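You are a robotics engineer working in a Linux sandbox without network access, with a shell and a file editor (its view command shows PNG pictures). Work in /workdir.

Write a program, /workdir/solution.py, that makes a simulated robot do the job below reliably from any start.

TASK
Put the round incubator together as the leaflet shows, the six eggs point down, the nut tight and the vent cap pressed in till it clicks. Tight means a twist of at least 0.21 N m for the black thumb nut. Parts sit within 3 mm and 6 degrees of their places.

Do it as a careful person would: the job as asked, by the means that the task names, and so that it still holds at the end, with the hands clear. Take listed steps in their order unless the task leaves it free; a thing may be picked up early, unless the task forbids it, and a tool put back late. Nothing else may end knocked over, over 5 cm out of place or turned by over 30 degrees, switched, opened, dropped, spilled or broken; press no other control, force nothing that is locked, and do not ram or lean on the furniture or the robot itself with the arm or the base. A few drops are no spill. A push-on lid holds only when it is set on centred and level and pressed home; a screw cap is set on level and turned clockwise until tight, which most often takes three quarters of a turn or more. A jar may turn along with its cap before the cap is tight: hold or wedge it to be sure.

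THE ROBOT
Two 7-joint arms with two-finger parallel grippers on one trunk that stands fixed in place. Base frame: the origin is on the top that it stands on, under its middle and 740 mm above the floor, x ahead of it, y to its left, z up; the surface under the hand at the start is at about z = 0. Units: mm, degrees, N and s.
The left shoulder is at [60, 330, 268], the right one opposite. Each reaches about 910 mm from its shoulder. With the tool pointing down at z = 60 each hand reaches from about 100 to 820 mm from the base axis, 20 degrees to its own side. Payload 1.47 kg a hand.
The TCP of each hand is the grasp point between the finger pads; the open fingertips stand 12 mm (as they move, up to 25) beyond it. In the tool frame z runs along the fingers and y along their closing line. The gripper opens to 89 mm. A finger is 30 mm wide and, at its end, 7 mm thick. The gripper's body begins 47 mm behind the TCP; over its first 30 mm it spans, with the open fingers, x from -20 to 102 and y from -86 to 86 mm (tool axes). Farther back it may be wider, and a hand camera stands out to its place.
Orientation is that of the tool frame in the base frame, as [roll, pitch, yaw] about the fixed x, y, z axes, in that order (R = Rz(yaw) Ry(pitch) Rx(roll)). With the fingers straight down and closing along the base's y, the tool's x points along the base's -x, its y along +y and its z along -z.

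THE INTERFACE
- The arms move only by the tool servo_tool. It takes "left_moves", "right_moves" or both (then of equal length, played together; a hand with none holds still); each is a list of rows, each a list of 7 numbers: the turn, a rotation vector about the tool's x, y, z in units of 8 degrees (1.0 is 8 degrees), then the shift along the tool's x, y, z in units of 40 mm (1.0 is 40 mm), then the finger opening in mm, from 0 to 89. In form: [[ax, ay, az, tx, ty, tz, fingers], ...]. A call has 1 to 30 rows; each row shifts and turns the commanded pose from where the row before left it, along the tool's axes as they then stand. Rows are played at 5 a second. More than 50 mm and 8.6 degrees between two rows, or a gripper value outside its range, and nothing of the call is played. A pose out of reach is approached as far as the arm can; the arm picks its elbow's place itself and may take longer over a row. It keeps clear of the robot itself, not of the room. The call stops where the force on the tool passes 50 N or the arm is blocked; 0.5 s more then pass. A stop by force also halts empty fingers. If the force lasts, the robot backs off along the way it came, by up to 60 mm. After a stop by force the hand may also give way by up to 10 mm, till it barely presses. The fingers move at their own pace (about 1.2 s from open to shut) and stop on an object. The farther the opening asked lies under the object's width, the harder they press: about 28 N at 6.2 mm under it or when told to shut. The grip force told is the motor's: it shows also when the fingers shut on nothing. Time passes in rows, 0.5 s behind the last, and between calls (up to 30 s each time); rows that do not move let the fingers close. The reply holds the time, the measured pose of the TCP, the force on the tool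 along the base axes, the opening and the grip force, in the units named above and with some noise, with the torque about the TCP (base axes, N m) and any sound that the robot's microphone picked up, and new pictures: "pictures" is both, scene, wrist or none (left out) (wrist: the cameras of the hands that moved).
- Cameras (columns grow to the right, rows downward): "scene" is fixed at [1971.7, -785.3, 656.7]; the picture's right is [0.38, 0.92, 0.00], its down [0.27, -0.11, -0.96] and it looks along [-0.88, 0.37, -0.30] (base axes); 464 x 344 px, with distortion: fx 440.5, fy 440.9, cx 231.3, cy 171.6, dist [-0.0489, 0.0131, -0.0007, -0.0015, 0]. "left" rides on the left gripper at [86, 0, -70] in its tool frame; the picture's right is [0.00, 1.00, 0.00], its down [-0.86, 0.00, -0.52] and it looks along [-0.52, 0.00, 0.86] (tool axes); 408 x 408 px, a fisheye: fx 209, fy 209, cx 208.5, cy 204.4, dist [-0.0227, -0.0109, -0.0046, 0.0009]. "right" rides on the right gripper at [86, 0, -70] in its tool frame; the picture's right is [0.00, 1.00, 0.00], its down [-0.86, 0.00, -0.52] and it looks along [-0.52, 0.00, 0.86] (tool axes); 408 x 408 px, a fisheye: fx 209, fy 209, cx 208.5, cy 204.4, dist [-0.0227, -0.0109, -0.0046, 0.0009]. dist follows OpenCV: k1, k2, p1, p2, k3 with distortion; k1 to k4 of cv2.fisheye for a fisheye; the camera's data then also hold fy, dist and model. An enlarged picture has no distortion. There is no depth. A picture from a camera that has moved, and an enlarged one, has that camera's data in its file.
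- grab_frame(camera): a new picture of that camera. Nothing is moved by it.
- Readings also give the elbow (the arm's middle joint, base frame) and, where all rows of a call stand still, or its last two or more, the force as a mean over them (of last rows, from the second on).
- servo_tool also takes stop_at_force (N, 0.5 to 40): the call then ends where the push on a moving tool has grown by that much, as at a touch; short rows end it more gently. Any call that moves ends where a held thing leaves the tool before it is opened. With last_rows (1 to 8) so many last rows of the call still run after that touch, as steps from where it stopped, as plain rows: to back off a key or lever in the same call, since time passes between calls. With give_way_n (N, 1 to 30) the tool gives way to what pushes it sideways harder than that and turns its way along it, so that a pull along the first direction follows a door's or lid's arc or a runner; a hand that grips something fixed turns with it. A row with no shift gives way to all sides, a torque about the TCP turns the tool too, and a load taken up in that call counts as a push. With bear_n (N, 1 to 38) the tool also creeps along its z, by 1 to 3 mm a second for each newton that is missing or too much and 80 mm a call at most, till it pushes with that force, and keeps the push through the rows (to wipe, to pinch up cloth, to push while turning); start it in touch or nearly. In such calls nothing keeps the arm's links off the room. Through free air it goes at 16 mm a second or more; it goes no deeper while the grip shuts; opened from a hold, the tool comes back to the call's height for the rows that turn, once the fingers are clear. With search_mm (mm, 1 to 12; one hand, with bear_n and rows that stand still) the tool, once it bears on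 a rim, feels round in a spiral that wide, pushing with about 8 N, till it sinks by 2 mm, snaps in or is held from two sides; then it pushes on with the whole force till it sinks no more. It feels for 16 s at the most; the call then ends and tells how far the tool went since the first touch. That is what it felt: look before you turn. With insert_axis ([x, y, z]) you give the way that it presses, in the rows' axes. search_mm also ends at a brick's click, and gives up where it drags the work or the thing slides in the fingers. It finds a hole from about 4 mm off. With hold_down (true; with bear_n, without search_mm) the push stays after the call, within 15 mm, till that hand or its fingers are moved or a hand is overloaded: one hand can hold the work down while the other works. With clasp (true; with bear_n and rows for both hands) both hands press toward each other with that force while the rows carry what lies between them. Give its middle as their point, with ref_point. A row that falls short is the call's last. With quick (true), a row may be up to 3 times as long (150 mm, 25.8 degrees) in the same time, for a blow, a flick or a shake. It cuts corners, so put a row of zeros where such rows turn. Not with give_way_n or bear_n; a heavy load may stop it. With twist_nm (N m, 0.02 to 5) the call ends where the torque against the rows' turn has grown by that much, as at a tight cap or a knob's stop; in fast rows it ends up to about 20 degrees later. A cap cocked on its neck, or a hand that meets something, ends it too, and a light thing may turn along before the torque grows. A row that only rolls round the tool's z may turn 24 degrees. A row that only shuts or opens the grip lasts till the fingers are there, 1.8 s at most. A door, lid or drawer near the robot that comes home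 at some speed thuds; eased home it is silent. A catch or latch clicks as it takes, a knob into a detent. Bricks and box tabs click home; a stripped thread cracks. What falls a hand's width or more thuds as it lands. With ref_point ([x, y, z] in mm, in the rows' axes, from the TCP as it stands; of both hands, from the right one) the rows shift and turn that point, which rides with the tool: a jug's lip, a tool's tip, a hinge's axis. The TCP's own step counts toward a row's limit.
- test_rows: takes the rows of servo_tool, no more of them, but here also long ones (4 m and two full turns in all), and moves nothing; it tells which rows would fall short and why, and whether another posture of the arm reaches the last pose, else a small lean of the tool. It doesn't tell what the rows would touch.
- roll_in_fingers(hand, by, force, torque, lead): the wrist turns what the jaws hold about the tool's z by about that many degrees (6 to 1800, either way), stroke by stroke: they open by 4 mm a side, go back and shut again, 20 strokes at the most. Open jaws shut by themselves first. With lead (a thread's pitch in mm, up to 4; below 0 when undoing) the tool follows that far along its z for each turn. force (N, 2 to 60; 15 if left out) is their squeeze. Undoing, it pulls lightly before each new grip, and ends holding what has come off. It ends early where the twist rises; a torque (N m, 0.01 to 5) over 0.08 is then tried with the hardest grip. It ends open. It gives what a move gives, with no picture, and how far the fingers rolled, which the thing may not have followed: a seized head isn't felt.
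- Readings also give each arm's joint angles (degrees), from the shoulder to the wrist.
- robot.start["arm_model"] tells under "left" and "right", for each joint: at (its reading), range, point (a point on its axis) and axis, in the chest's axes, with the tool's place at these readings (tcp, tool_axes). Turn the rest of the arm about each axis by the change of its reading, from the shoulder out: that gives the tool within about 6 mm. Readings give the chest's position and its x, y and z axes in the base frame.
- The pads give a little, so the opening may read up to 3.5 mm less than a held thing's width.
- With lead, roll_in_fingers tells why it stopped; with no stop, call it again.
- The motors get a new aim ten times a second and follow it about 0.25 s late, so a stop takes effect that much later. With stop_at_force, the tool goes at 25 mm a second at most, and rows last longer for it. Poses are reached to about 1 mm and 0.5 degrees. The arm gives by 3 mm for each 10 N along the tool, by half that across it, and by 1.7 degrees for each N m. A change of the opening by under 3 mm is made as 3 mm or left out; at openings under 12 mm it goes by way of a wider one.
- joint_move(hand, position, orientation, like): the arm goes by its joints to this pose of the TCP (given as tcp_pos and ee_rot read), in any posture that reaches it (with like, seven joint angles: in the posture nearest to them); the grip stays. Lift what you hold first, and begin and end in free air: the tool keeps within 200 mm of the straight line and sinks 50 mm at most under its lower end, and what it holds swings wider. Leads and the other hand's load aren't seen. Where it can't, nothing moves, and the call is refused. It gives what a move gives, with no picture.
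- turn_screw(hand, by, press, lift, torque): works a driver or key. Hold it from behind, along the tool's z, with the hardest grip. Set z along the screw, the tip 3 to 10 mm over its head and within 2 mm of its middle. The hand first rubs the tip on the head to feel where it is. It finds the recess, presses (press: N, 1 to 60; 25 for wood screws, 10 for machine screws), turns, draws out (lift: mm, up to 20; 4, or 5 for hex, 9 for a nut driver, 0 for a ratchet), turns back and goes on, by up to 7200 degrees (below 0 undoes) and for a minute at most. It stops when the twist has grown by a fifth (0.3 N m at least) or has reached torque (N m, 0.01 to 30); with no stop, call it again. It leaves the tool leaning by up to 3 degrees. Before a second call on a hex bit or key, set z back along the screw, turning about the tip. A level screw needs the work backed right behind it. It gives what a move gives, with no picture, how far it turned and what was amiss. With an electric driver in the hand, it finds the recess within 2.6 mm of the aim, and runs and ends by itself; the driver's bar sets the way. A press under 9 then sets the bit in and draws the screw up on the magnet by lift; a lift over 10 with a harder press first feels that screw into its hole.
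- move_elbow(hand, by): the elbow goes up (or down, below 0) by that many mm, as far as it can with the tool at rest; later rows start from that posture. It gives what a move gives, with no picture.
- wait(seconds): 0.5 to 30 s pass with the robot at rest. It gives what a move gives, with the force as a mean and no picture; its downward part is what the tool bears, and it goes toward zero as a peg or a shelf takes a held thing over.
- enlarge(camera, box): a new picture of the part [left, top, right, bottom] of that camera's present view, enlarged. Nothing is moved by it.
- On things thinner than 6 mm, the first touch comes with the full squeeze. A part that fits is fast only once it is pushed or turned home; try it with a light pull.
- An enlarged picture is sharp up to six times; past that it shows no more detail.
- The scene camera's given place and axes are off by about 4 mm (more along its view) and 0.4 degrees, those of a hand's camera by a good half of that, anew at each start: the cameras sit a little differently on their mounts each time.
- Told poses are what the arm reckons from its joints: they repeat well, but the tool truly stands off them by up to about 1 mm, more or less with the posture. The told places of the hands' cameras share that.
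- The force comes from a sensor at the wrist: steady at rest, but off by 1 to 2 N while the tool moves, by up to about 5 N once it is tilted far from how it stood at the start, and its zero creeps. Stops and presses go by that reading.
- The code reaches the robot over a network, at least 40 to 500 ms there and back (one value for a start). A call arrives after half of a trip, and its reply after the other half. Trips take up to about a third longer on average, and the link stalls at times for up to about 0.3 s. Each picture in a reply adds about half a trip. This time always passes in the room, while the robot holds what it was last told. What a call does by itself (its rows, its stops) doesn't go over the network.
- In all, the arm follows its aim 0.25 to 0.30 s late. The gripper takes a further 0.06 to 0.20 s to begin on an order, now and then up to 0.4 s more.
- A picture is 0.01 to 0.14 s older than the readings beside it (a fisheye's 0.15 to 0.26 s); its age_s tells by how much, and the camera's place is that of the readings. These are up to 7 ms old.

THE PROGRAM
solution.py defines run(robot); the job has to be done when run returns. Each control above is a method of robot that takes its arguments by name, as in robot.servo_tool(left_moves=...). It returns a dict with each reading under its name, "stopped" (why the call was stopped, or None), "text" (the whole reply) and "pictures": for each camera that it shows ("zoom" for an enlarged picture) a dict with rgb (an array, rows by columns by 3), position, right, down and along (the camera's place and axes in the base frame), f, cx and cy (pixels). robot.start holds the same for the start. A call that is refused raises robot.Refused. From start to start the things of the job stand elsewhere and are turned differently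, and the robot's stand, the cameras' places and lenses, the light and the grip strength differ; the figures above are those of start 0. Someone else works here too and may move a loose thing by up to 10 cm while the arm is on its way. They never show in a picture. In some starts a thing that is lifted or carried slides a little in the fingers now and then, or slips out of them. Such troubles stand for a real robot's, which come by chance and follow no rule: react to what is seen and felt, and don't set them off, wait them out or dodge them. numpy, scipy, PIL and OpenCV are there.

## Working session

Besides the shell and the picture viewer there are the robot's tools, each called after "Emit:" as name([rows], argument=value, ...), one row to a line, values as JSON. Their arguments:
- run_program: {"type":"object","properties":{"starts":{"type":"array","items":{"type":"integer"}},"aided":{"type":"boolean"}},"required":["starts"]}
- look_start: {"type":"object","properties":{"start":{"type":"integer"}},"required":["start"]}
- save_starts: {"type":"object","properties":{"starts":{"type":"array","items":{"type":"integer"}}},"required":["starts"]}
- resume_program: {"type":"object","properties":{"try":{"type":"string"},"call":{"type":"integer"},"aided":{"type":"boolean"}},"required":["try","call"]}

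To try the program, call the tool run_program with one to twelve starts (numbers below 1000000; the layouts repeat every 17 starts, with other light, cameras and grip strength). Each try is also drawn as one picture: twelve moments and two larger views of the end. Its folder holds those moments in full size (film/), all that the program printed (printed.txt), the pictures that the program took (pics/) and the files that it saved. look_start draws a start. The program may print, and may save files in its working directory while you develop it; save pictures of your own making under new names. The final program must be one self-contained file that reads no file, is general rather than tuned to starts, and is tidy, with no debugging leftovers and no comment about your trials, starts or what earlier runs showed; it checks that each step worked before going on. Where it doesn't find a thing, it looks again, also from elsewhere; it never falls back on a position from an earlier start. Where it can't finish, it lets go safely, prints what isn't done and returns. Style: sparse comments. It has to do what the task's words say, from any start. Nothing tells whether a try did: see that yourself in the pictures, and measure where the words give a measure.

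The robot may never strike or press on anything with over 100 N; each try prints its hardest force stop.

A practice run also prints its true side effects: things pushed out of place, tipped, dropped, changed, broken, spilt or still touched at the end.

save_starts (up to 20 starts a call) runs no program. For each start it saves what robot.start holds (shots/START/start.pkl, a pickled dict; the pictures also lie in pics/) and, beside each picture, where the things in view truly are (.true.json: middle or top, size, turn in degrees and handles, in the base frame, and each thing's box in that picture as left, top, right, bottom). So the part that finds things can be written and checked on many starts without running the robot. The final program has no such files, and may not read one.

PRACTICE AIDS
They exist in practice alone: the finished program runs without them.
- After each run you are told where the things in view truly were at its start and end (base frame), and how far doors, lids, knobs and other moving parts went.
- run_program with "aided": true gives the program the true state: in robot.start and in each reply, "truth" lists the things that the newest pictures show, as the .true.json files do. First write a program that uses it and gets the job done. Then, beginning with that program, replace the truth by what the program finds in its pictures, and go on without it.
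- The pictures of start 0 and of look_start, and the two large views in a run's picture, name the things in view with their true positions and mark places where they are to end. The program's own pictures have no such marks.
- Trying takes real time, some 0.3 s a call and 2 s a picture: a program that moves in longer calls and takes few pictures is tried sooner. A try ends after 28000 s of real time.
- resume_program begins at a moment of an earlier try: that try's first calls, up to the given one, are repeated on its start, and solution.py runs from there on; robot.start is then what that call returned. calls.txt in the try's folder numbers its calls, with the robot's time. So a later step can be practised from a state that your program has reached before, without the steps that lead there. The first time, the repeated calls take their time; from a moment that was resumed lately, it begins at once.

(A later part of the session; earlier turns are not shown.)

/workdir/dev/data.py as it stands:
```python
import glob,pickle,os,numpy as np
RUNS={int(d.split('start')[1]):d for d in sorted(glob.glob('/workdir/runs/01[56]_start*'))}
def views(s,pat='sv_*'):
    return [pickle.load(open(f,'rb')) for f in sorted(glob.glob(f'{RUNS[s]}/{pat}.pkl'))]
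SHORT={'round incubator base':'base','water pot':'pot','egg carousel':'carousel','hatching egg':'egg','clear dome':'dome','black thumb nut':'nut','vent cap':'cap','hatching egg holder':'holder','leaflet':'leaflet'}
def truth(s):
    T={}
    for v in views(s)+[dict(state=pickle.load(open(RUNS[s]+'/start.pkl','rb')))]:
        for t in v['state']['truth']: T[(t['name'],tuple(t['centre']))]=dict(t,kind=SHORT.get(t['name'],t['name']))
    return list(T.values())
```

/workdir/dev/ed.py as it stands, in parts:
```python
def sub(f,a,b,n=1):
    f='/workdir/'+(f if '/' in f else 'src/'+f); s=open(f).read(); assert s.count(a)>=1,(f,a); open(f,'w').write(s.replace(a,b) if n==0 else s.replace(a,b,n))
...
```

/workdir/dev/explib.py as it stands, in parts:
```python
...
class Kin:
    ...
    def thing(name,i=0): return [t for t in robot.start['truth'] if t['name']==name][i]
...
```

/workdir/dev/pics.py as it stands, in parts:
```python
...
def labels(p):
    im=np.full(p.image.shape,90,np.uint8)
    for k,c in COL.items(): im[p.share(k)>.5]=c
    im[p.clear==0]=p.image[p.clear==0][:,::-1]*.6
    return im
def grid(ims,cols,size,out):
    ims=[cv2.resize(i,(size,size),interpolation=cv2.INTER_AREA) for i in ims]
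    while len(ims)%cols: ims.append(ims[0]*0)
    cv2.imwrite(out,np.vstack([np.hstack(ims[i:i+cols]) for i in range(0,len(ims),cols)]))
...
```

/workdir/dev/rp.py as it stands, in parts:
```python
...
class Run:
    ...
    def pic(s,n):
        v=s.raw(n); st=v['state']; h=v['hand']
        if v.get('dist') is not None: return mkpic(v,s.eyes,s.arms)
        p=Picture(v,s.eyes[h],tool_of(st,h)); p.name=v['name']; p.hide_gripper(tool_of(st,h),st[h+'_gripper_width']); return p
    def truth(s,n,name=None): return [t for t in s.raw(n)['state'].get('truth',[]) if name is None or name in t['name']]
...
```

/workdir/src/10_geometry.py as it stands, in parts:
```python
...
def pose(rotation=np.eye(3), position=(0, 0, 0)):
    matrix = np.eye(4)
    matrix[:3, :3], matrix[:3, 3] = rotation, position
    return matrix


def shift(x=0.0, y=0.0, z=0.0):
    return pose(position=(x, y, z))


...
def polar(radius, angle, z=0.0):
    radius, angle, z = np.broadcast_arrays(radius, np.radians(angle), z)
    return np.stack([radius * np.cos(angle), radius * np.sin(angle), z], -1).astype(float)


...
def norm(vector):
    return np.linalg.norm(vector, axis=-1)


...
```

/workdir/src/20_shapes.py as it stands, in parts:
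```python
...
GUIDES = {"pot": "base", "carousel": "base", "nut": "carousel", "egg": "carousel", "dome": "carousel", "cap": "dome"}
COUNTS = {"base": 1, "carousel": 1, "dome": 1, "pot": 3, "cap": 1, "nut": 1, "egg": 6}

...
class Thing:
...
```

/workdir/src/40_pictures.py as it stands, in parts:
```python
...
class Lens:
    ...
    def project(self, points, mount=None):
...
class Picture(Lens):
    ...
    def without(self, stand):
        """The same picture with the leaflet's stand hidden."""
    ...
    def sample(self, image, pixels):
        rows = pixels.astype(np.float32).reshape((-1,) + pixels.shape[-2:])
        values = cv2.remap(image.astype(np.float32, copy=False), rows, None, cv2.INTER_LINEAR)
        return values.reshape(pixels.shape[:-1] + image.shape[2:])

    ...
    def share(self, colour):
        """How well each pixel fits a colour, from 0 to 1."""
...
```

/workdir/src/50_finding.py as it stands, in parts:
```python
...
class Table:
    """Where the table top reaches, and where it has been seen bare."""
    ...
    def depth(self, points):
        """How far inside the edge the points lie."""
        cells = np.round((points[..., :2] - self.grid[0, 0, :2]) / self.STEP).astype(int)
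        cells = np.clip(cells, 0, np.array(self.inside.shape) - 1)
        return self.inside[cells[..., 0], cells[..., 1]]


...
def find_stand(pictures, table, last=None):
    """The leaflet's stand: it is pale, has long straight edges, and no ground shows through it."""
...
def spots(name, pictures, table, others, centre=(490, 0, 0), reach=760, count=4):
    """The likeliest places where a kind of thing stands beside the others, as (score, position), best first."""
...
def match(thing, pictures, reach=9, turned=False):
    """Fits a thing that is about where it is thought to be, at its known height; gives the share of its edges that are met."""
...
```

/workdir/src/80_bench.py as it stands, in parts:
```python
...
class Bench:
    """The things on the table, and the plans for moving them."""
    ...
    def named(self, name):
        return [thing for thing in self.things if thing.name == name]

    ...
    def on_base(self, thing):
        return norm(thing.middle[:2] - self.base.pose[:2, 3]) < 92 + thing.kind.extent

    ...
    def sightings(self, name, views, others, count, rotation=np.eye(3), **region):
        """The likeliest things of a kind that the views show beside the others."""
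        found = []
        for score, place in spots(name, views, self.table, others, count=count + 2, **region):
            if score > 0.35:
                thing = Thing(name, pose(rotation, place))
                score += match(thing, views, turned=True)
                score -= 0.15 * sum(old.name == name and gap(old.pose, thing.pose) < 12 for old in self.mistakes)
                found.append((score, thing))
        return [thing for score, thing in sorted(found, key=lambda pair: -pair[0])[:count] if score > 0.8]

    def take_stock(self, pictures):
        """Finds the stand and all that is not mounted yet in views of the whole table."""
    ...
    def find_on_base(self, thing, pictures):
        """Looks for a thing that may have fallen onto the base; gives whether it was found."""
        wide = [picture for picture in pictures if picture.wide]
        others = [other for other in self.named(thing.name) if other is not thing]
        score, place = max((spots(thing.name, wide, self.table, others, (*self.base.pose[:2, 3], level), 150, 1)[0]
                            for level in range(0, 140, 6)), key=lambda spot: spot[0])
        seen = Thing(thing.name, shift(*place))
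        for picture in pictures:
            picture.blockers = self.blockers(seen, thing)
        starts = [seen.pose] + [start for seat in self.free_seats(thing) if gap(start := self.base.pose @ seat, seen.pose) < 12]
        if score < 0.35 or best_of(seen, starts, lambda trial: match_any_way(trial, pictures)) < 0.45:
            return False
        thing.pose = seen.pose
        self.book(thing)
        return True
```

```bash
cd /workdir && cat src/50_finding.py; cat dev/rp.py; cat dev/a6.py; cat dev/a11.py
```

```text
# ---------------------------------------------------------------- finding things

class Table:
    """Where the table top reaches, and where it has been seen bare."""
    STEP = 5

    def __init__(self, pictures):
        self.grid = plane((-300, -1000), (1400, 1000), self.STEP, 0)
        views = sum(p.sample(p.share("table") * p.clear, p.project(self.grid)) > 0.6 for p in pictures)
        bare = cv2.morphologyEx(np.uint8(views >= 2), cv2.MORPH_OPEN, np.ones((7, 7)))
        _, patches, sizes, _ = cv2.connectedComponentsWithStats(bare)
        if len(sizes) < 2:
            raise Trouble("the table is not in sight")
        top = np.zeros_like(bare)
        cv2.fillConvexPoly(top, cv2.convexHull(cv2.findNonZero(np.uint8(patches == 1 + np.argmax(sizes[1:, 4])))), 1)
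        self.bare = views >= 1
        inward, outward = (cv2.distanceTransform(area, cv2.DIST_L2, 5) for area in (top, 1 - top))
        self.inside = self.STEP * (inward - outward)

    def depth(self, points):
        """How far inside the edge the points lie."""
        cells = np.round((points[..., :2] - self.grid[0, 0, :2]) / self.STEP).astype(int)
        cells = np.clip(cells, 0, np.array(self.inside.shape) - 1)
        return self.inside[cells[..., 0], cells[..., 1]]


def stand_points(spacing):
    """Points on the stand's board and foot, and rows of a point and its tangent along their edges."""
    across = np.linspace(-STAND_HALF_WIDTH, STAND_HALF_WIDTH, round(420 / spacing) + 1)
    faces, edges = [], []
    for end in STAND[1:]:
        side = np.linspace(STAND[0], end, round(norm(end - STAND[0]) / spacing) + 1)
        along = np.r_[0, end - STAND[0]] / norm(end - STAND[0])
        faces += [(x, *yz) for x in across for yz in side]
        edges += [(x, *yz, *along) for x in across[[0, -1]] for yz in side[1:-1]]
        edges += [(x, *yz, 1, 0, 0) for x in across[1:-1] for yz in side[[0, -1]]]
    return np.array(faces), np.array(edges)


def fit_stand(stand, pictures):
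    """Fits the stand with its lowest corner on the table; gives a score for the edges that are met."""
    shares = []
    for reaches, colour in ((7, 6), "ground"), ((8, 6, 5), None), ((5, 4), None):
        stand.pose = upward(stand.pose, -apply(stand.pose, stand_points(50)[0])[:, 2].min())
        shares.append(fit(stand, pictures, freedoms(5, 5, 0, 2, 2, 2), reaches, colour))
    return shares[0] / 2 + shares[2]


def find_stand(pictures, table, last=None):
    """The leaflet's stand: it is pale, has long straight edges, and no ground shows through it."""
    step, rim, brush = 3 * table.STEP, 20, np.ones((5, 5))
    cells = np.array([table.grid[::3, ::3] + (0, 0, z) for z in range(0, 330, step)])
    through = pale = border = 0
    for picture in pictures:
        ground, sheet = (cv2.morphologyEx(np.uint8(picture.share(colour) * picture.clear > 0.5), cv2.MORPH_OPEN, brush)
                         for colour in ("ground", "pale"))
        off_edge = cv2.distanceTransform(1 - (cv2.dilate(ground, brush) & cv2.dilate(sheet, brush)), cv2.DIST_L2, 3)
        pixels, scale = picture.project(cells), picture.scale(cells)
        through = through + (picture.sample(cv2.distanceTransform(ground, cv2.DIST_L2, 3), pixels) > 12 * scale)
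        pale = pale + picture.sample(sheet, pixels)
        border = border + (picture.sample(99 - off_edge, pixels) > 99 - 8 * scale)
    solid = np.float32(np.minimum(pale, 3) / 6 - np.minimum(through, 2))
    border = np.float32(np.minimum(border, 5) / 5 * (through == 0))
    places = cells[0, rim:-rim, rim:-rim]
    beyond = table.depth(places) < -40

    def gathered(volume, points):
        steps = np.clip(np.round(points / step).astype(int), (-rim, -rim, 0), (rim, rim, len(volume) - 1))
        return sum(volume[z, rim + x:, rim + y:][:len(places), :places.shape[1]] for x, y, z in steps) / len(steps)

    faces, edges = stand_points(50)
    guesses = []
    for roll, heading in product((0, 10, -10, 60, 75, 90, 120, -99), range(0, 360, 6)):
        turned = turn(z=heading) @ turn(x=roll)
        turned[2, 3] = -apply(turned, faces)[:, 2].min()
        score = gathered(solid, apply(turned, faces)) + gathered(border, apply(turned, edges[:, :3])) - 9 * beyond
        place = places[np.unravel_index(np.argmax(score), score.shape)]
        guesses.append((score.max() - abs(roll) / 1000, Thing("stand", shift(*place) @ turned)))

    def refined(guess):
        score, stand = guess
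        fit(stand, pictures, freedoms(15, 15, 3, 3, 2, 4), (20, 14, 10, 7), "ground")
        return fit_stand(stand, pictures) + 0.3 * score

    guesses = sorted(guesses, key=lambda guess: -guess[0])[:10]
    score, stand = max(guesses + [(guesses[0][0], copy(last))] * bool(last), key=refined)
    return stand if score > 0.45 else None


def find_holder(pictures, table, others):
    """The egg holder: a pale plate with six wells."""
    pale = sum(p.sample(p.share("pale") * p.clear, p.project(table.grid + (0, 0, 10))) for p in pictures)
    covered = np.float32(np.minimum(pale, 3) / 3 * (table.inside > 0) - table.bare)
    for other in others:
        covered[norm(table.grid - other.pose[:3, 3]) < other.kind.radius] = 0
    best = (0.3, None)
    for heading in range(0, 180, 5):
        local = apply(turn(z=-heading), plane((-120, -120), (121, 121), table.STEP, 0))
        plate = np.float32((np.abs(local[..., :2]) < (98, 64)).all(-1))
        score = cv2.filter2D(covered, -1, plate / plate.sum())
        if score.max() > best[0]:
            place = table.grid[np.unravel_index(np.argmax(score), score.shape)]
            best = score.max(), Thing("holder", shift(*place) @ turn(z=heading))
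    if best[1]:
        search(best[1], pictures, 12, 3, (-6, -3, 0, 3, 6))
        fit(best[1], pictures, freedoms(4, 4, yaw=3), (3, 2))
    return best[1]


def spots(name, pictures, table, others, centre=(490, 0, 0), reach=760, count=4):
    """The likeliest places where a kind of thing stands beside the others, as (score, position), best first."""
    kind = KINDS[name]
    step = 2.0 if reach < 200 and kind.radius < 50 else 4.0
    height = {"carousel": 14, "dome": 90}.get(name, kind.middle[2])
    grid = plane(np.subtract(centre, reach), np.add(centre, reach), step, centre[2] + height)
    core = band(17 * (name == "dome") / step, (1 if kind.radius > 23 else 0.8) * kind.radius / step)
    halo = band((kind.radius + 6) / step, (kind.radius + 16) / step)
    hits, bare = [], []
    for picture in pictures:
        pixels = picture.project(grid)
        clear = picture.sample(picture.clear, pixels)
        colour, wood = (picture.sample(picture.share(colour), pixels) * clear for colour in (kind.colour, "wood"))
        beside = clear - wood if name == "nut" else colour
        hits.append(cv2.filter2D(colour, -1, core) / np.maximum(cv2.filter2D(clear, -1, core), 0.7)
                    - cv2.filter2D(beside, -1, halo) / np.maximum(cv2.filter2D(clear, -1, halo), 0.3) / 2)
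        bare.append(cv2.filter2D(wood, -1, core))
    best = min(3, (len(pictures) + 1) // 2)
    score = np.sort(hits, 0)[-best:].mean(0) - np.sort(bare, 0)[-best:].mean(0) - 9 * (table.depth(grid) < 0)
    for other in others:
        if other.name != "holder" or name != "egg":
            for x, y, _, radius, *_ in solids_of(other):
                score[np.hypot(grid[..., 0] - x, grid[..., 1] - y) < radius + kind.radius - 12] = -9
    found = []
    for _ in range(count):
        cell = np.unravel_index(np.argmax(score), score.shape)
        found.append((float(score[cell]), np.r_[grid[cell][:2], centre[2]]))
        score[norm(grid - grid[cell]) < 1.6 * kind.radius] = -9
    return found


def best_views(thing, pictures, count=5):
    def worth(picture):
        pixels = picture.project(thing.middle + thing.kind.radius * SPHERE)
        return picture.sample(picture.clear, pixels).mean() ** 2 * picture.scale(thing.middle)
    return sorted(pictures, key=worth)[-count:]


def match(thing, pictures, reach=9, turned=False):
    """Fits a thing that is about where it is thought to be, at its known height; gives the share of its edges that are met."""
    pictures, kind, level = best_views(thing, pictures), thing.kind, thing.pose[2, 3]
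    if turned and kind.turns:
        search(thing, pictures, 40, 4, colour=kind.colour)
        search(thing, pictures, reach, 3, np.arange(-180 / kind.turns, 180 / kind.turns, 3))
    yaw = 3 * bool(kind.turns)
    search(thing, pictures, reach, 3, colour=kind.colour)
    fit(thing, pictures, freedoms(4, 4, yaw=yaw), (5, 3), kind.colour)
    search(thing, pictures, 6.5, np.clip(2 / pictures[-1].scale(thing.middle), 0.8, 3))
    met = fit(thing, pictures, freedoms(4, 4, 0.6, yaw=yaw))
    thing.pose = upward(thing.pose, level - thing.pose[2, 3])
    if turned and thing.name == "base":
        def panel(base):
            points = apply(base, [(110, y, 40) for y in (-20, 0, 20)])
            return sum(p.sample(p.share("teal"), p.project(points)).sum() for p in pictures)
        thing.pose = max((thing.pose @ turn(z=angle) for angle in (0, 120, 240)), key=panel)
    return met


def best_of(thing, starts, judge):
    """Gives a thing the best pose that is reached from one of the starts, without spinning it about its axis."""
    trials = [Thing(thing.name, start) for start in starts]
    met, best = max(((judge(trial), trial.pose) for trial in trials), key=lambda pair: pair[0])
    thing.pose = best if thing.kind.turns else best @ turn(z=bearing((inverse(best) @ thing.pose)[:, 0]))
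    return met


def match_on_table(thing, pictures):
    """Finds out whether a thing stands, lies or is upside down, and where exactly."""
    kind, place, pictures = thing.kind, thing.middle[:2], best_views(thing, pictures)

    def judge(trial):
        met = match(trial, pictures)
        if trial.stance == "lying":
            rolling = freedoms(2, 2, 0.6, 0, 1.5, 20, turn(z=bearing(trial.pose[:, 2])), trial.middle - trial.pose[:3, 3])
            met = fit(trial, pictures, rolling, (4, 3, 2, 1.5, 1, 0.7, 0.7))
            trial.pose = kind.resting(trial.pose, *trial.middle[:2])
            met -= abs(tilt_of(trial.pose) - kind.lies[0]) / 250
        return met - 0.07 * (trial.stance != "upright") - 0.04 * (len(marks_of(trial, pictures[-1])) <= 64)

    starts, close = [kind.resting(levelled(thing.pose), *place)], not pictures[-1].wide
    if kind.lies and not (close and match(Thing(thing.name, starts[0]), pictures) > 0.8):
        starts += [kind.resting(turn(z=angle) @ turn(y=tilt), *place) for angle in range(0, 360, 45) for tilt in kind.lies]
        starts += [kind.resting(turn(x=180), *place)] * close
    return best_of(thing, starts, judge)


def match_in_well(thing, pictures):
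    """Finds out where an egg stands in the holder, and how it leans."""
    pictures = best_views(thing, pictures)

    def judge(trial):
        match(trial, pictures)
        return fit(trial, pictures, freedoms(2, 2, 0.5, 7, 7, pivot=trial.kind.middle), (3, 2.5, 2, 1.5, 1, 0.7, 0.7))

    return best_of(thing, [shift(*thing.middle[:2], 4)], judge)


def match_any_way(thing, pictures):
    """Finds out from several sides how a thing lies whose middle is about known."""
    kind, pictures = thing.kind, best_views(thing, pictures)
    tilts = (45, 90, 135, 170) if kind.lies else (10,)

    def judge(trial):
        if kind.turns:
            search(trial, pictures, 12, 4, np.arange(0, 360 / kind.turns, 5), trial.pose)
        fit(trial, pictures, tumbling(trial, 4, 10), (7, 5, 3), kind.colour)
        return fit(trial, pictures, tumbling(trial, 3, 8), (3, 2.5, 2, 1.5, 1, 0.7)) - tilt_of(trial.pose) / 3000

    return best_of(thing, [shift(*thing.middle) @ turn(z=heading) @ turn(y=tilt) @ shift(*-kind.middle)
                           for tilt, heading in [(0, 0), *product(tilts, range(0, 360, 45))]], judge)
"""replay helpers for runs with dbg logging"""
from pics import *
import re,sys
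class Run:
    def __init__(s,d):
        s.d=d if d.startswith('/') else '/workdir/runs/'+d
        s.start=pickle.load(open(s.d+'/start.pkl','rb')); s.arms={h:Arm(s.start['arm_model'][h],s.start) for h in HANDS}
        s.eyes={h:Eye() for h in('left','right','scene')}; s.log=open(s.d+'/log.txt').read()
        for h,m in re.findall(r'calibrate (\w+) \[[^\]]*\] \[([^\]]*)\]',s.log): s.eyes[h].mount=np.array(m.split(),float)
        s.nums=sorted(int(f[-8:-4]) for f in glob.glob(s.d+'/p[0-9]*.pkl'))
        for n in s.nums[:12]:
            p=s.pic(n)
            if p.wide: p.learn_cast()
    def raw(s,n): return pickle.load(open(f'{s.d}/p{n:04d}.pkl','rb'))
    def pic(s,n):
        v=s.raw(n); st=v['state']; h=v['hand']
        if v.get('dist') is not None: return mkpic(v,s.eyes,s.arms)
        p=Picture(v,s.eyes[h],tool_of(st,h)); p.name=v['name']; p.hide_gripper(tool_of(st,h),st[h+'_gripper_width']); return p
    def truth(s,n,name=None): return [t for t in s.raw(n)['state'].get('truth',[]) if name is None or name in t['name']]
def ctx(R,n):
    c=pickle.load(open(f'{R.d}/c{n:04d}.pkl','rb')); c['things']=[Thing(a,b,s) for a,b,s in c['things']]; return c
def cases(R):
    out=[]
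    for f in sorted(glob.glob(R.d+'/c[0-9]*.pkl')):
        n=int(f[-8:-4]); c=ctx(R,n); c['n']=n; out.append(c)
    return out
NAMES={v:k for k,v in SHORT.items()}
def true_thing(R,n,name,near):
    L=[t for t in R.truth(n) if t['name']==NAMES[name]]
    if not L: return None
    t=min(L,key=lambda t:norm(np.array(t['centre'])-near[:3,3])); c=np.array(t['centre'],float)
    h={'pot':12.5,'egg':27.2,'carousel':17,'nut':9,'dome':47.5,'cap':13,'base':46}[name]
    if name=='base': return Thing(name,shift(*(c[:2]-polar(8,t['yaw']-90)[:2]))@turn(z=t['yaw']-90)),t
    return Thing(name,shift(*c)@turn(z=t['yaw'])@shift(z=-h)),t
def sheet(items,cols=4,size=480,out='/tmp/a.png'):
    ims=[]
    for p,things,label in items:
        im=overlay(p,things); cv2.putText(im,label,(8,30),0,1.0,(0,255,0),2); ims.append(im)
    grid(ims,cols,size,out)
from rp import *
items=[]
def cpic(R,c):
    p=R.pic(c['n']); p.eye=Eye(c['mount'],p.eye.casts); t=min([x for x in c['things'] if x.name==c['name']],key=lambda x:norm(x.pose[:3,3]-c['pose'][:3,3]))
    b=Bench(None); b.things=c['things']; t.pose=c['pose']; p.blockers=b.blockers(t); return p,t
if __name__=='__main__':
  for d,ns in (('020_start0',(101,139,192,200,215,224,246,283,311,320,430,437)),):
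    R=Run(d)
    for n in ns:
        if n==101: p=R.pic(102); t=Thing('base',shift(369.2,-61.8)@turn(z=-90.3)); c=dict(name='base',why='cal')
        else: c=ctx(R,n); c['n']=n; p,t=cpic(R,c)
        m=fit(t,[p],freedoms(2,2,1,yaw=1),(3,2,1.5,1,.7))
        items.append((p,[t],f"{d[-1]} {n} {c['name']} {m:.2f}"))
  sheet(items,4,500)
from a6 import *
R=Run('057_start171'); R.eyes['left'].casts=Run('054_start171').eyes['left'].casts
items=[]
for n in(155,161,170,193,224):
    c=ctx(R,n); c['n']=n; p,t=cpic(R,c); items.append((p,[t],f"{n}"))
sheet(items,3,520)
```

```bash
cd /workdir && cat dev/pics.py dev/lib.py | head -90; cat > dev/a12.py <<'E'
from rp import *
R=Run(sys.argv[1])
P=[R.pic(n) for n in R.nums[:12]]
ims=[]
for p in P:
    im=cv2.resize(p.data['rgb'],None,fx=2,fy=2).copy()
    for t in R.start['truth']+sum([R.truth(n) for n in R.nums[:12]],[]):
        if 'nut' in t['name']:
            x,y=(2*p.project(np.array(t['centre'],float))).astype(int); cv2.circle(im,(x,y),30,(255,0,255),2)
    cv2.putText(im,p.name,(8,30),0,1.0,(0,255,0),2); ims.append(im)
grid(ims,4,480,'/tmp/a.png')
E
cd dev && python a12.py 060_start195
```

```text
from lib import *
from data import *
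def tool_of(st,h): return pose(Rotation.from_euler('xyz',st[h+'_ee_rot'],degrees=True).as_matrix(),st[h+'_tcp_pos'])
def mkpic(v,eyes,arms):
    st=v['state']; h=v['hand']
    p=Picture(v,eyes[h],np.eye(4) if h=='scene' else tool_of(st,h)); p.name=v['name']
    for g in HANDS:
        p.hide_gripper(tool_of(st,g),st[g+'_gripper_width'])
        p.hide_balls(arms[g].link_balls(np.array(st[g+'_joint angles']))[0 if g!=h else 5:])
        for x,y,_,r,b,t,_ in arms[g].column: p.hide(np.vstack([polar(r,np.arange(0,360,30),z)+(x,y,0) for z in(b,t)]))
    for x,y,_,r,b,t,_ in MAST: p.hide(np.vstack([polar(r,np.arange(0,360,30),z)+(x,y,0) for z in(b,t)]))
    return p
def load(s,pat='sv_*'):
    st=pickle.load(open(RUNS[s]+'/start.pkl','rb')); arms={h:Arm(st['arm_model'][h],st) for h in HANDS}
    eyes={h:Eye() for h in('left','right','scene')}
    P=[mkpic(v,eyes,arms) for v in views(s,'sv_*')]
    for p in P: p.learn_cast()
    return (P if pat=='sv_*' else [mkpic(v,eyes,arms) for v in views(s,pat)]),eyes
COL=dict(wood=(30,70,120),pale=(220,220,220),black=(255,0,255),blue=(255,80,0),teal=(120,140,0),orange=(0,150,255),red=(0,0,255),egg=(255,255,0))
def labels(p):
    im=np.full(p.image.shape,90,np.uint8)
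    for k,c in COL.items(): im[p.share(k)>.5]=c
    im[p.clear==0]=p.image[p.clear==0][:,::-1]*.6
    return im
def grid(ims,cols,size,out):
    ims=[cv2.resize(i,(size,size),interpolation=cv2.INTER_AREA) for i in ims]
    while len(ims)%cols: ims.append(ims[0]*0)
    cv2.imwrite(out,np.vstack([np.hstack(ims[i:i+cols]) for i in range(0,len(ims),cols)]))
def overlay(p,things,k=2):
    im=cv2.resize(p.data['rgb'][...,::-1],None,fx=k,fy=k,interpolation=cv2.INTER_CUBIC)
    for t in things:
        for u in p.project(apply(t.pose,marks_of(t,p)[:,:3])):
            u=(u+.5)*k-.5
            if abs(u).max()<3000: cv2.circle(im,(int(u[0]*16),int(u[1]*16)),24,(255,0,255),-1,cv2.LINE_AA,4)
    return im
import glob as _g
for _f in sorted(_g.glob('/workdir/src/[1-9]*.py')): exec(compile(open(_f).read(),_f,'exec'))
np.set_printoptions(precision=2,suppress=True,linewidth=200)
```

View /tmp/a.png

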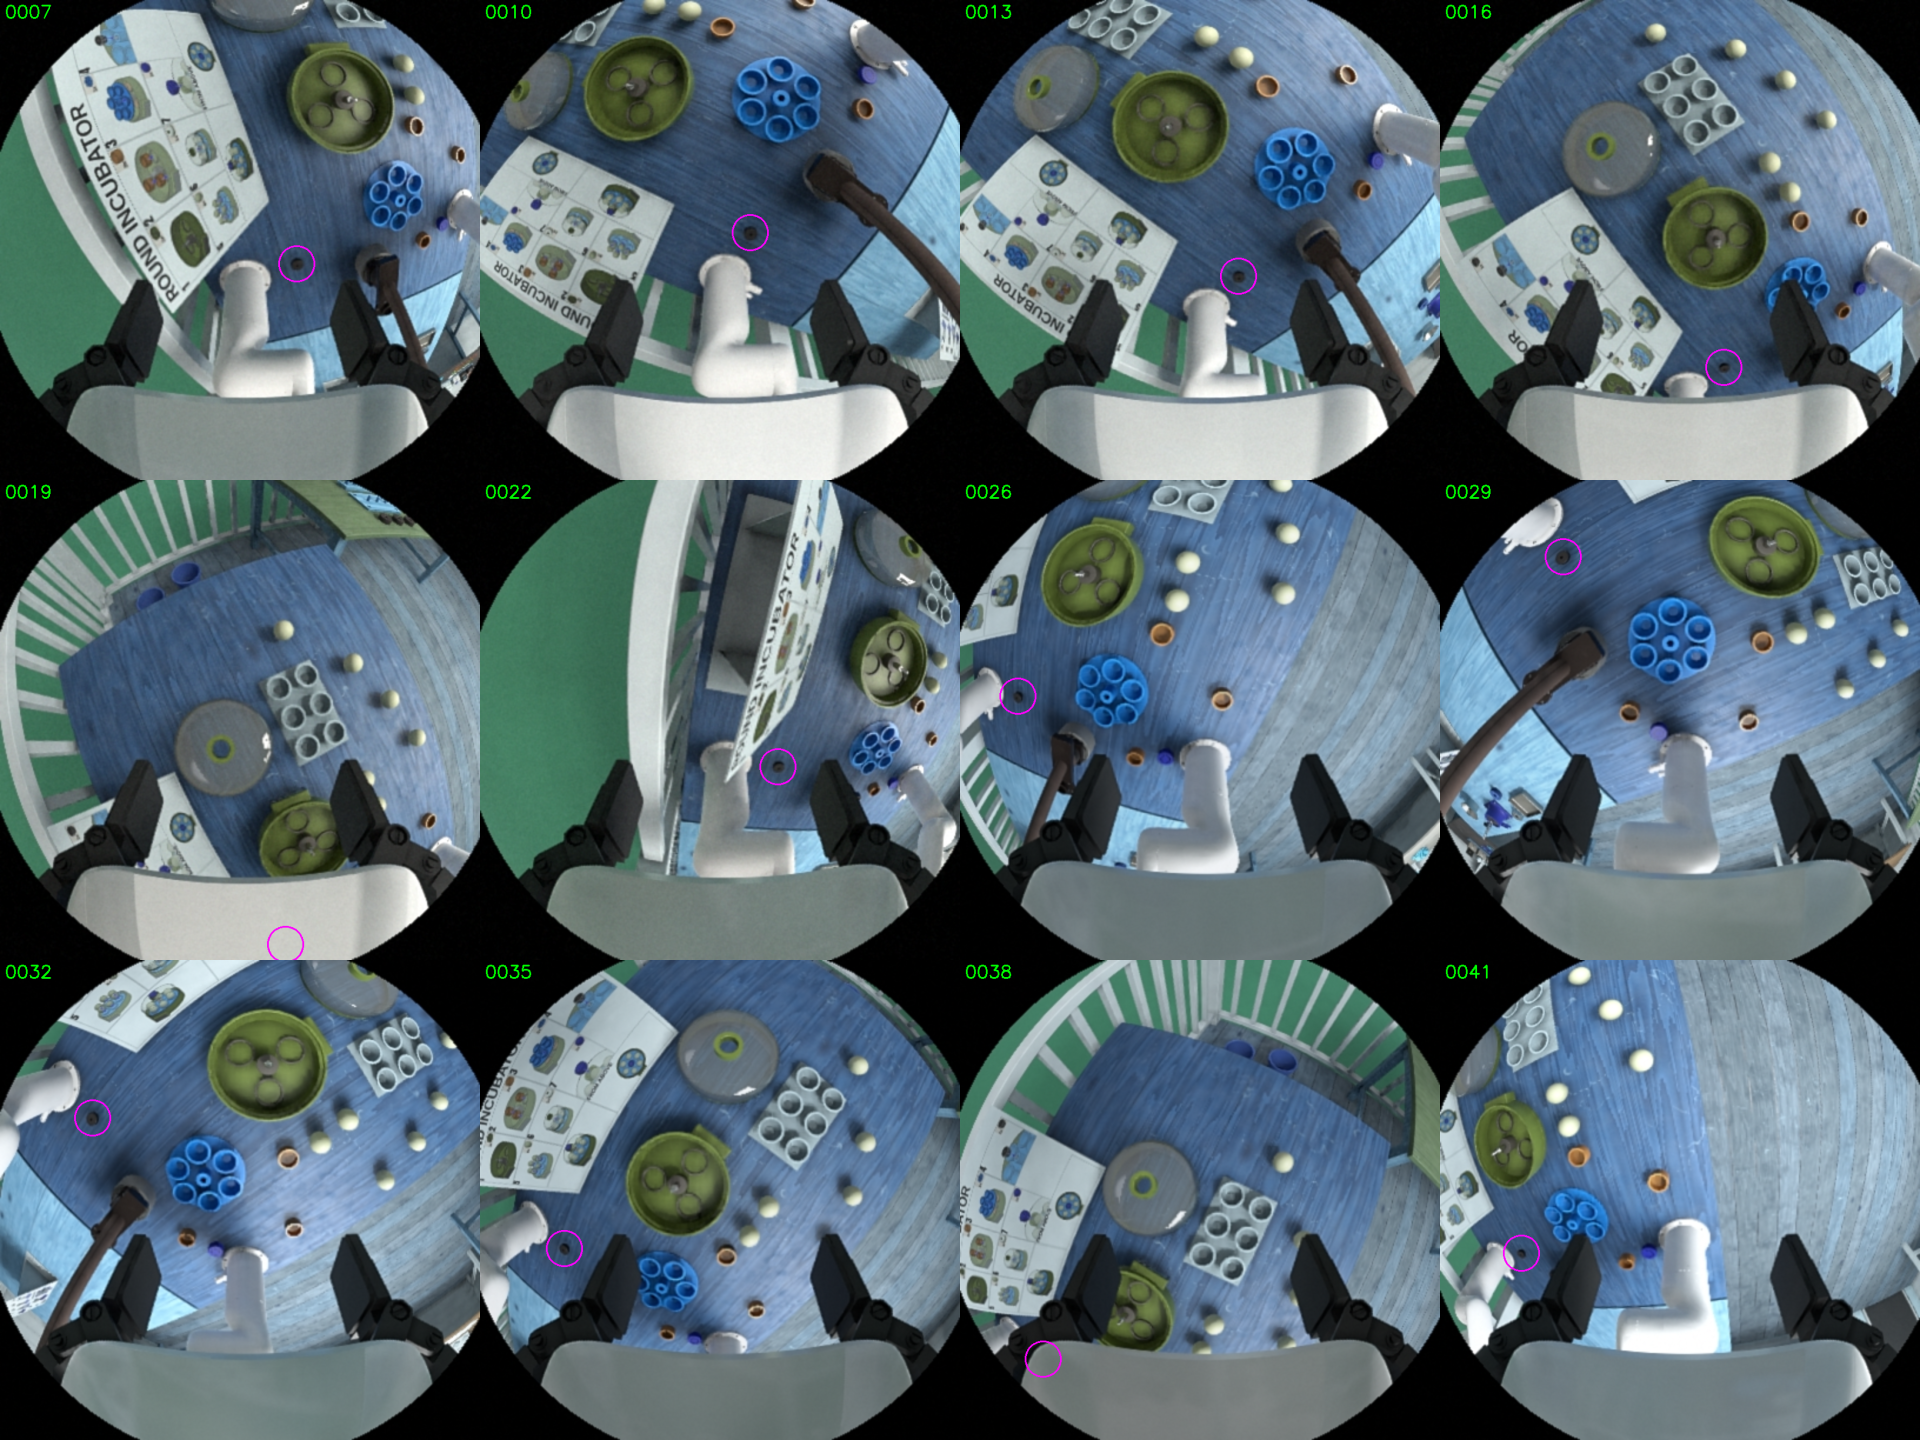

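```bash
cd /workdir && cat > dev/a13.py <<'E'
from rp import *
R=Run(sys.argv[1])
P=[R.pic(n) for n in R.nums[:12]]
T=Table(P); stand=find_stand(P,T); V=[p.without(stand) for p in P]
print([e.casts and np.median(e.casts,0) for e in R.eyes.values()])
for sc,pl in spots('nut',V,T,[],count=10):
    t=Thing('nut',shift(*pl)); m=match(t,V,turned=True); print(round(sc,2),pl,round(m,2),t.pose[:2,3], T.depth(pl))
tr=[t for t in R.start['truth']+sum([R.truth(n) for n in R.nums[:12]],[]) if 'nut' in t['name']][0]; c=np.array(tr['centre'],float); print(c,T.depth(c))
ims=[]
for p in V:
    u=p.project(c); 
    if not(10<u[0]<398 and 10<u[1]<398): continue
    x,y=u.round().astype(int); cast=np.median(p.eye.casts,0)
    g=np.array([c+polar(r,a) for r in(0,5,9) for a in range(0,360,60)])
    ch=p.sample(p.chroma,p.project(g))-cast
    print(p.name,'clear',p.sample(p.clear,p.project(g)).mean().round(2),'uv',ch.mean(0),'black',p.sample(p.share('black'),p.project(g)).mean().round(2),'wood',p.sample(p.share('wood'),p.project(g)).mean().round(2),'light',p.sample(p.light,p.project(g)).mean().round(2))
    ims+=[p.data['rgb'][y-10:y+10,x-10:x+10,::-1],labels(p)[y-10:y+10,x-10:x+10]]
grid([cv2.resize(i,(200,200),interpolation=0) for i in ims],8,200,'/tmp/a.png')
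E
cd dev && python a13.py 060_start195
```

```text
[array([-0.04,  0.03]), array([-0.01,  0.  ]), []]
0.7 [ 478. -324.    0.] 0.24 [ 473.33 -326.11] 100.0
0.67 [ 594. -288.    0.] 0.28 [ 591.88 -292.57] 135.0
0.58 [ 466. -148.    0.] 0.24 [ 461.52 -149.18] 275.0
0.58 [ 66. 196.   0.] 0.79 [ 69.6  195.74] 230.0
0.53 [ 398. -152.    0.] 0.22 [ 389.02 -156.72] 270.9845
0.5 [ 702. -236.    0.] 0.28 [ 702.38 -242.68] 190.0
0.49 [634.   8.   0.] 0.3 [621.05  11.44] 415.0
0.48 [398.  28.   0.] 0.42 [408.8   19.15] 395.0
0.48 [ 238. -288.    0.] 0.34 [ 239.39 -284.83] 130.0
0.46 [662.   4.   0.] 0.22 [650.63   7.7 ] 410.0
[ 69. 196.   9.] 230.0
0007 clear 1.0 uv [ 0.05 -0.01] black 0.99 wood 0.01 light 3.76
0010 clear 1.0 uv [ 0.05 -0.03] black 0.98 wood 0.02 light 3.63
0013 clear 1.0 uv [ 0.04 -0.02] black 0.97 wood 0.02 light 3.76
0016 clear 1.0 uv [ 0.09 -0.03] black 0.93 wood 0.08 light 3.8
0019 clear 0.0 uv [ 0.02 -0.03] black 0.0 wood 0.0 light 5.33
0022 clear 1.0 uv [ 0.04 -0.04] black 0.99 wood 0.01 light 3.9
0026 clear 1.0 uv [ 0.09 -0.06] black 0.88 wood 0.13 light 3.74
0029 clear 1.0 uv [ 0.05 -0.01] black 0.98 wood 0.01 light 3.85
0032 clear 1.0 uv [ 0.05 -0.02] black 0.98 wood 0.03 light 3.88
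0035 clear 1.0 uv [ 0.09 -0.05] black 0.87 wood 0.13 light 3.73
0038 clear 0.0 uv [-0.01 -0.08] black 0.18 wood 0.0 light 4.8
0041 clear 1.0 uv [ 0.15 -0.08] black 0.73 wood 0.23 light 3.76
```

View /tmp/a.png

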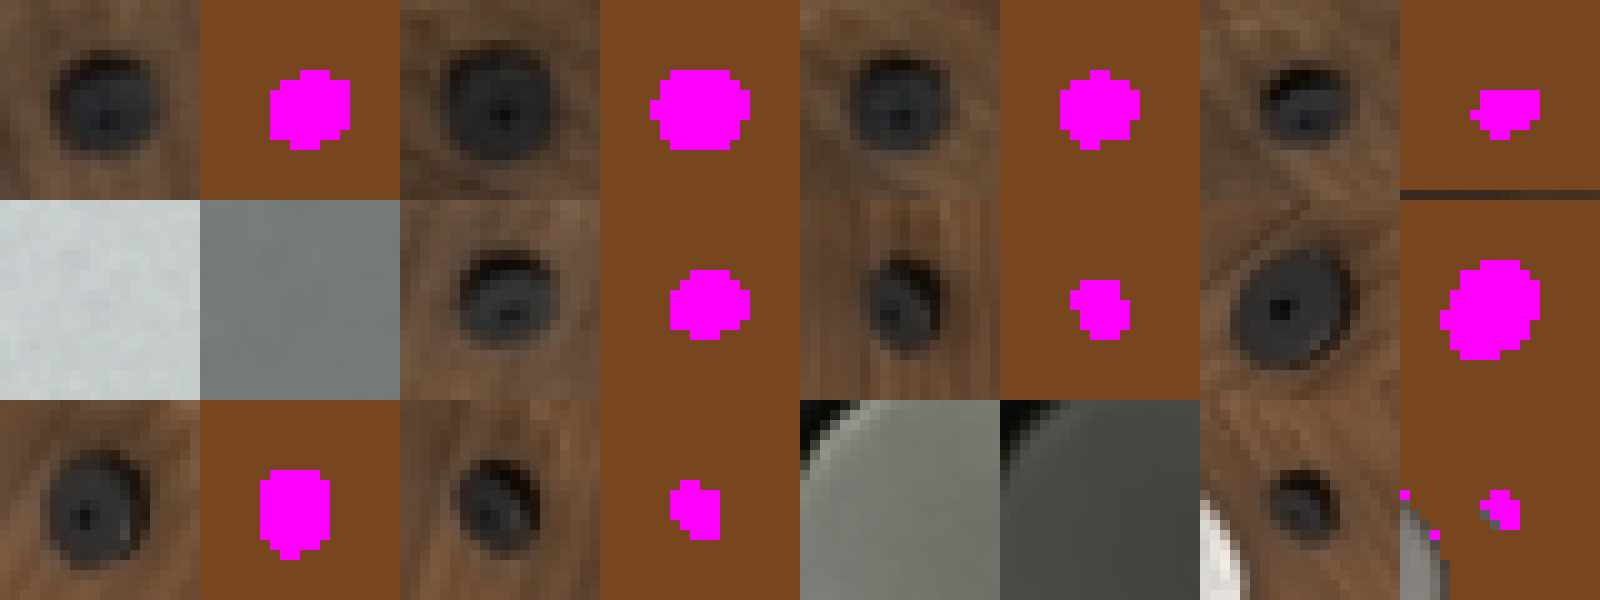

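```bash
cd /workdir && cat dev/ed.py && python - <<'E'
import sys; sys.path.insert(0,'dev')
from ed import *
sub('src/20_shapes.py','"cap": 1, "nut": 1, "egg": 6}','"cap": 1, "egg": 6, "nut": 1}')
sub('src/80_bench.py','count=count + 2, **region','count=count + 7, **region')
sub('src/80_bench.py','''        others = [other for other in self.named(thing.name) if other is not thing]
        score, place''','''        others = [other for other in self.things
                  if other is not thing and (other.name == thing.name or not self.on_base(other))]
        score, place''')
E
cat > dev/t30.py <<'E'
# survey regression: scores of true and false candidates
from rp import *
import time,os
class FR: pass
def truths(R,ns):
    L=[]
    for n in ns[::-1]:
        for t in R.truth(n):
            if t['name'] in SHORT and not any(u['name']==t['name'] and norm(np.subtract(u['centre'],t['centre']))<15 for u in L): L.append(t)
    return L
for d in sys.argv[1:]:
    d=os.path.basename(d.rstrip('/'))
    try: R=Run(d)
    except Exception as e: print(d,'skip',e); continue
    if len(R.nums)<12: continue
    P=[R.pic(n) for n in R.nums[:12]]
    if not all(p.wide for p in P): continue
    for e in R.eyes.values(): e.mount=np.zeros(6)
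    TR=truths(R,R.nums[:12])
    if not TR: continue
    b=Bench(None); rec=[]
    _sp,_ma=spots,match
    def spots(name,*a,**k):
        r=_sp(name,*a,**k); rec.append([name,r,[]]); return r
    def match(t,*a,**k):
        m=_ma(t,*a,**k); rec[-1][2].append((m,t.pose[:2,3].copy())); return m
    t0=time.time(); b.take_stock(P); dt=time.time()-t0; spots,match=_sp,_ma
    out=[]
    for name,r,ms in rec:
        good,bad=[],[]
        for (sc,pl),(m,p) in zip(r,ms):
            ok=any(SHORT[t['name']]==name and norm(p-t['centre'][:2])<16 for t in TR)
            (good if ok else bad).append((sc+m,sc,m))
        good.sort(reverse=True); good=good[:COUNTS[name]]
        s=f"{name[:3]} {len(good)}"+('!!' if len(good)<COUNTS[name] else '')
        if good: s+=' %.2f+%.2f'%min(good)[1:]
        if bad: s+=' / %.2f+%.2f'%max(bad)[1:]+('!!' if good and max(bad)[0]>min(good)[0]-.2 else '')
        out.append(s)
    print(d,f'{dt:.0f}s',' | '.join(out),flush=True)
E
cd dev; ls -d ../runs/*/start.pkl | wc -l; ls ../runs | awk -F_ '$1>=20' | tr '\n' ' '; python t30.py 060_start195
```

```text
def sub(f,a,b,n=1):
    f='/workdir/'+(f if '/' in f else 'src/'+f); s=open(f).read(); assert s.count(a)>=1,(f,a); open(f,'w').write(s.replace(a,b) if n==0 else s.replace(a,b,n))
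def cut(f,a,b,new):
    f='/workdir/'+(f if '/' in f else 'src/'+f); s=open(f).read(); i=s.index(a); j=s.index(b,i) if b else len(s); open(f,'w').write(s[:i]+new+s[j:])
84
020_start0 020_start12 020_start2 020_start3 020_start4 020_start8 021_start2 022_start2 023_start0 023_start5 023_start7 023_start9 024_start5 025_start0 026_start0 027_start7 028_start7 029_start0 029_start2 029_start7 029_start9 030_start7 031_start10 031_start11 031_start12 031_start13 031_start14 031_start15 031_start16 031_start3 031_start4 031_start8 032_start3 033_start13 034_start13 035_start8 036_start8 037_start8 038_start8 039_start16 040_start8 041_start12 041_start14 041_start15 041_start16 041_start3 041_start5 041_start8 042_start15 043_start3 044_start8 045_start1 046_start6 047_start1 047_start6 048_start1 048_start12 048_start15 048_start6 049_start12 049_start170 049_start171 049_start172 049_start173 049_start174 049_start175 049_start176 049_start177 049_start178 049_start179 049_start182 050_start171 051_start171 052_start175 053_start175 054_start170 054_start171 054_start172 054_start173 054_start174 055_start170 056_start170 057_start171 058_start170 059_start170 060_start194 060_start195 060_start196 060_start198 060_start199 060_start195 15s 
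```

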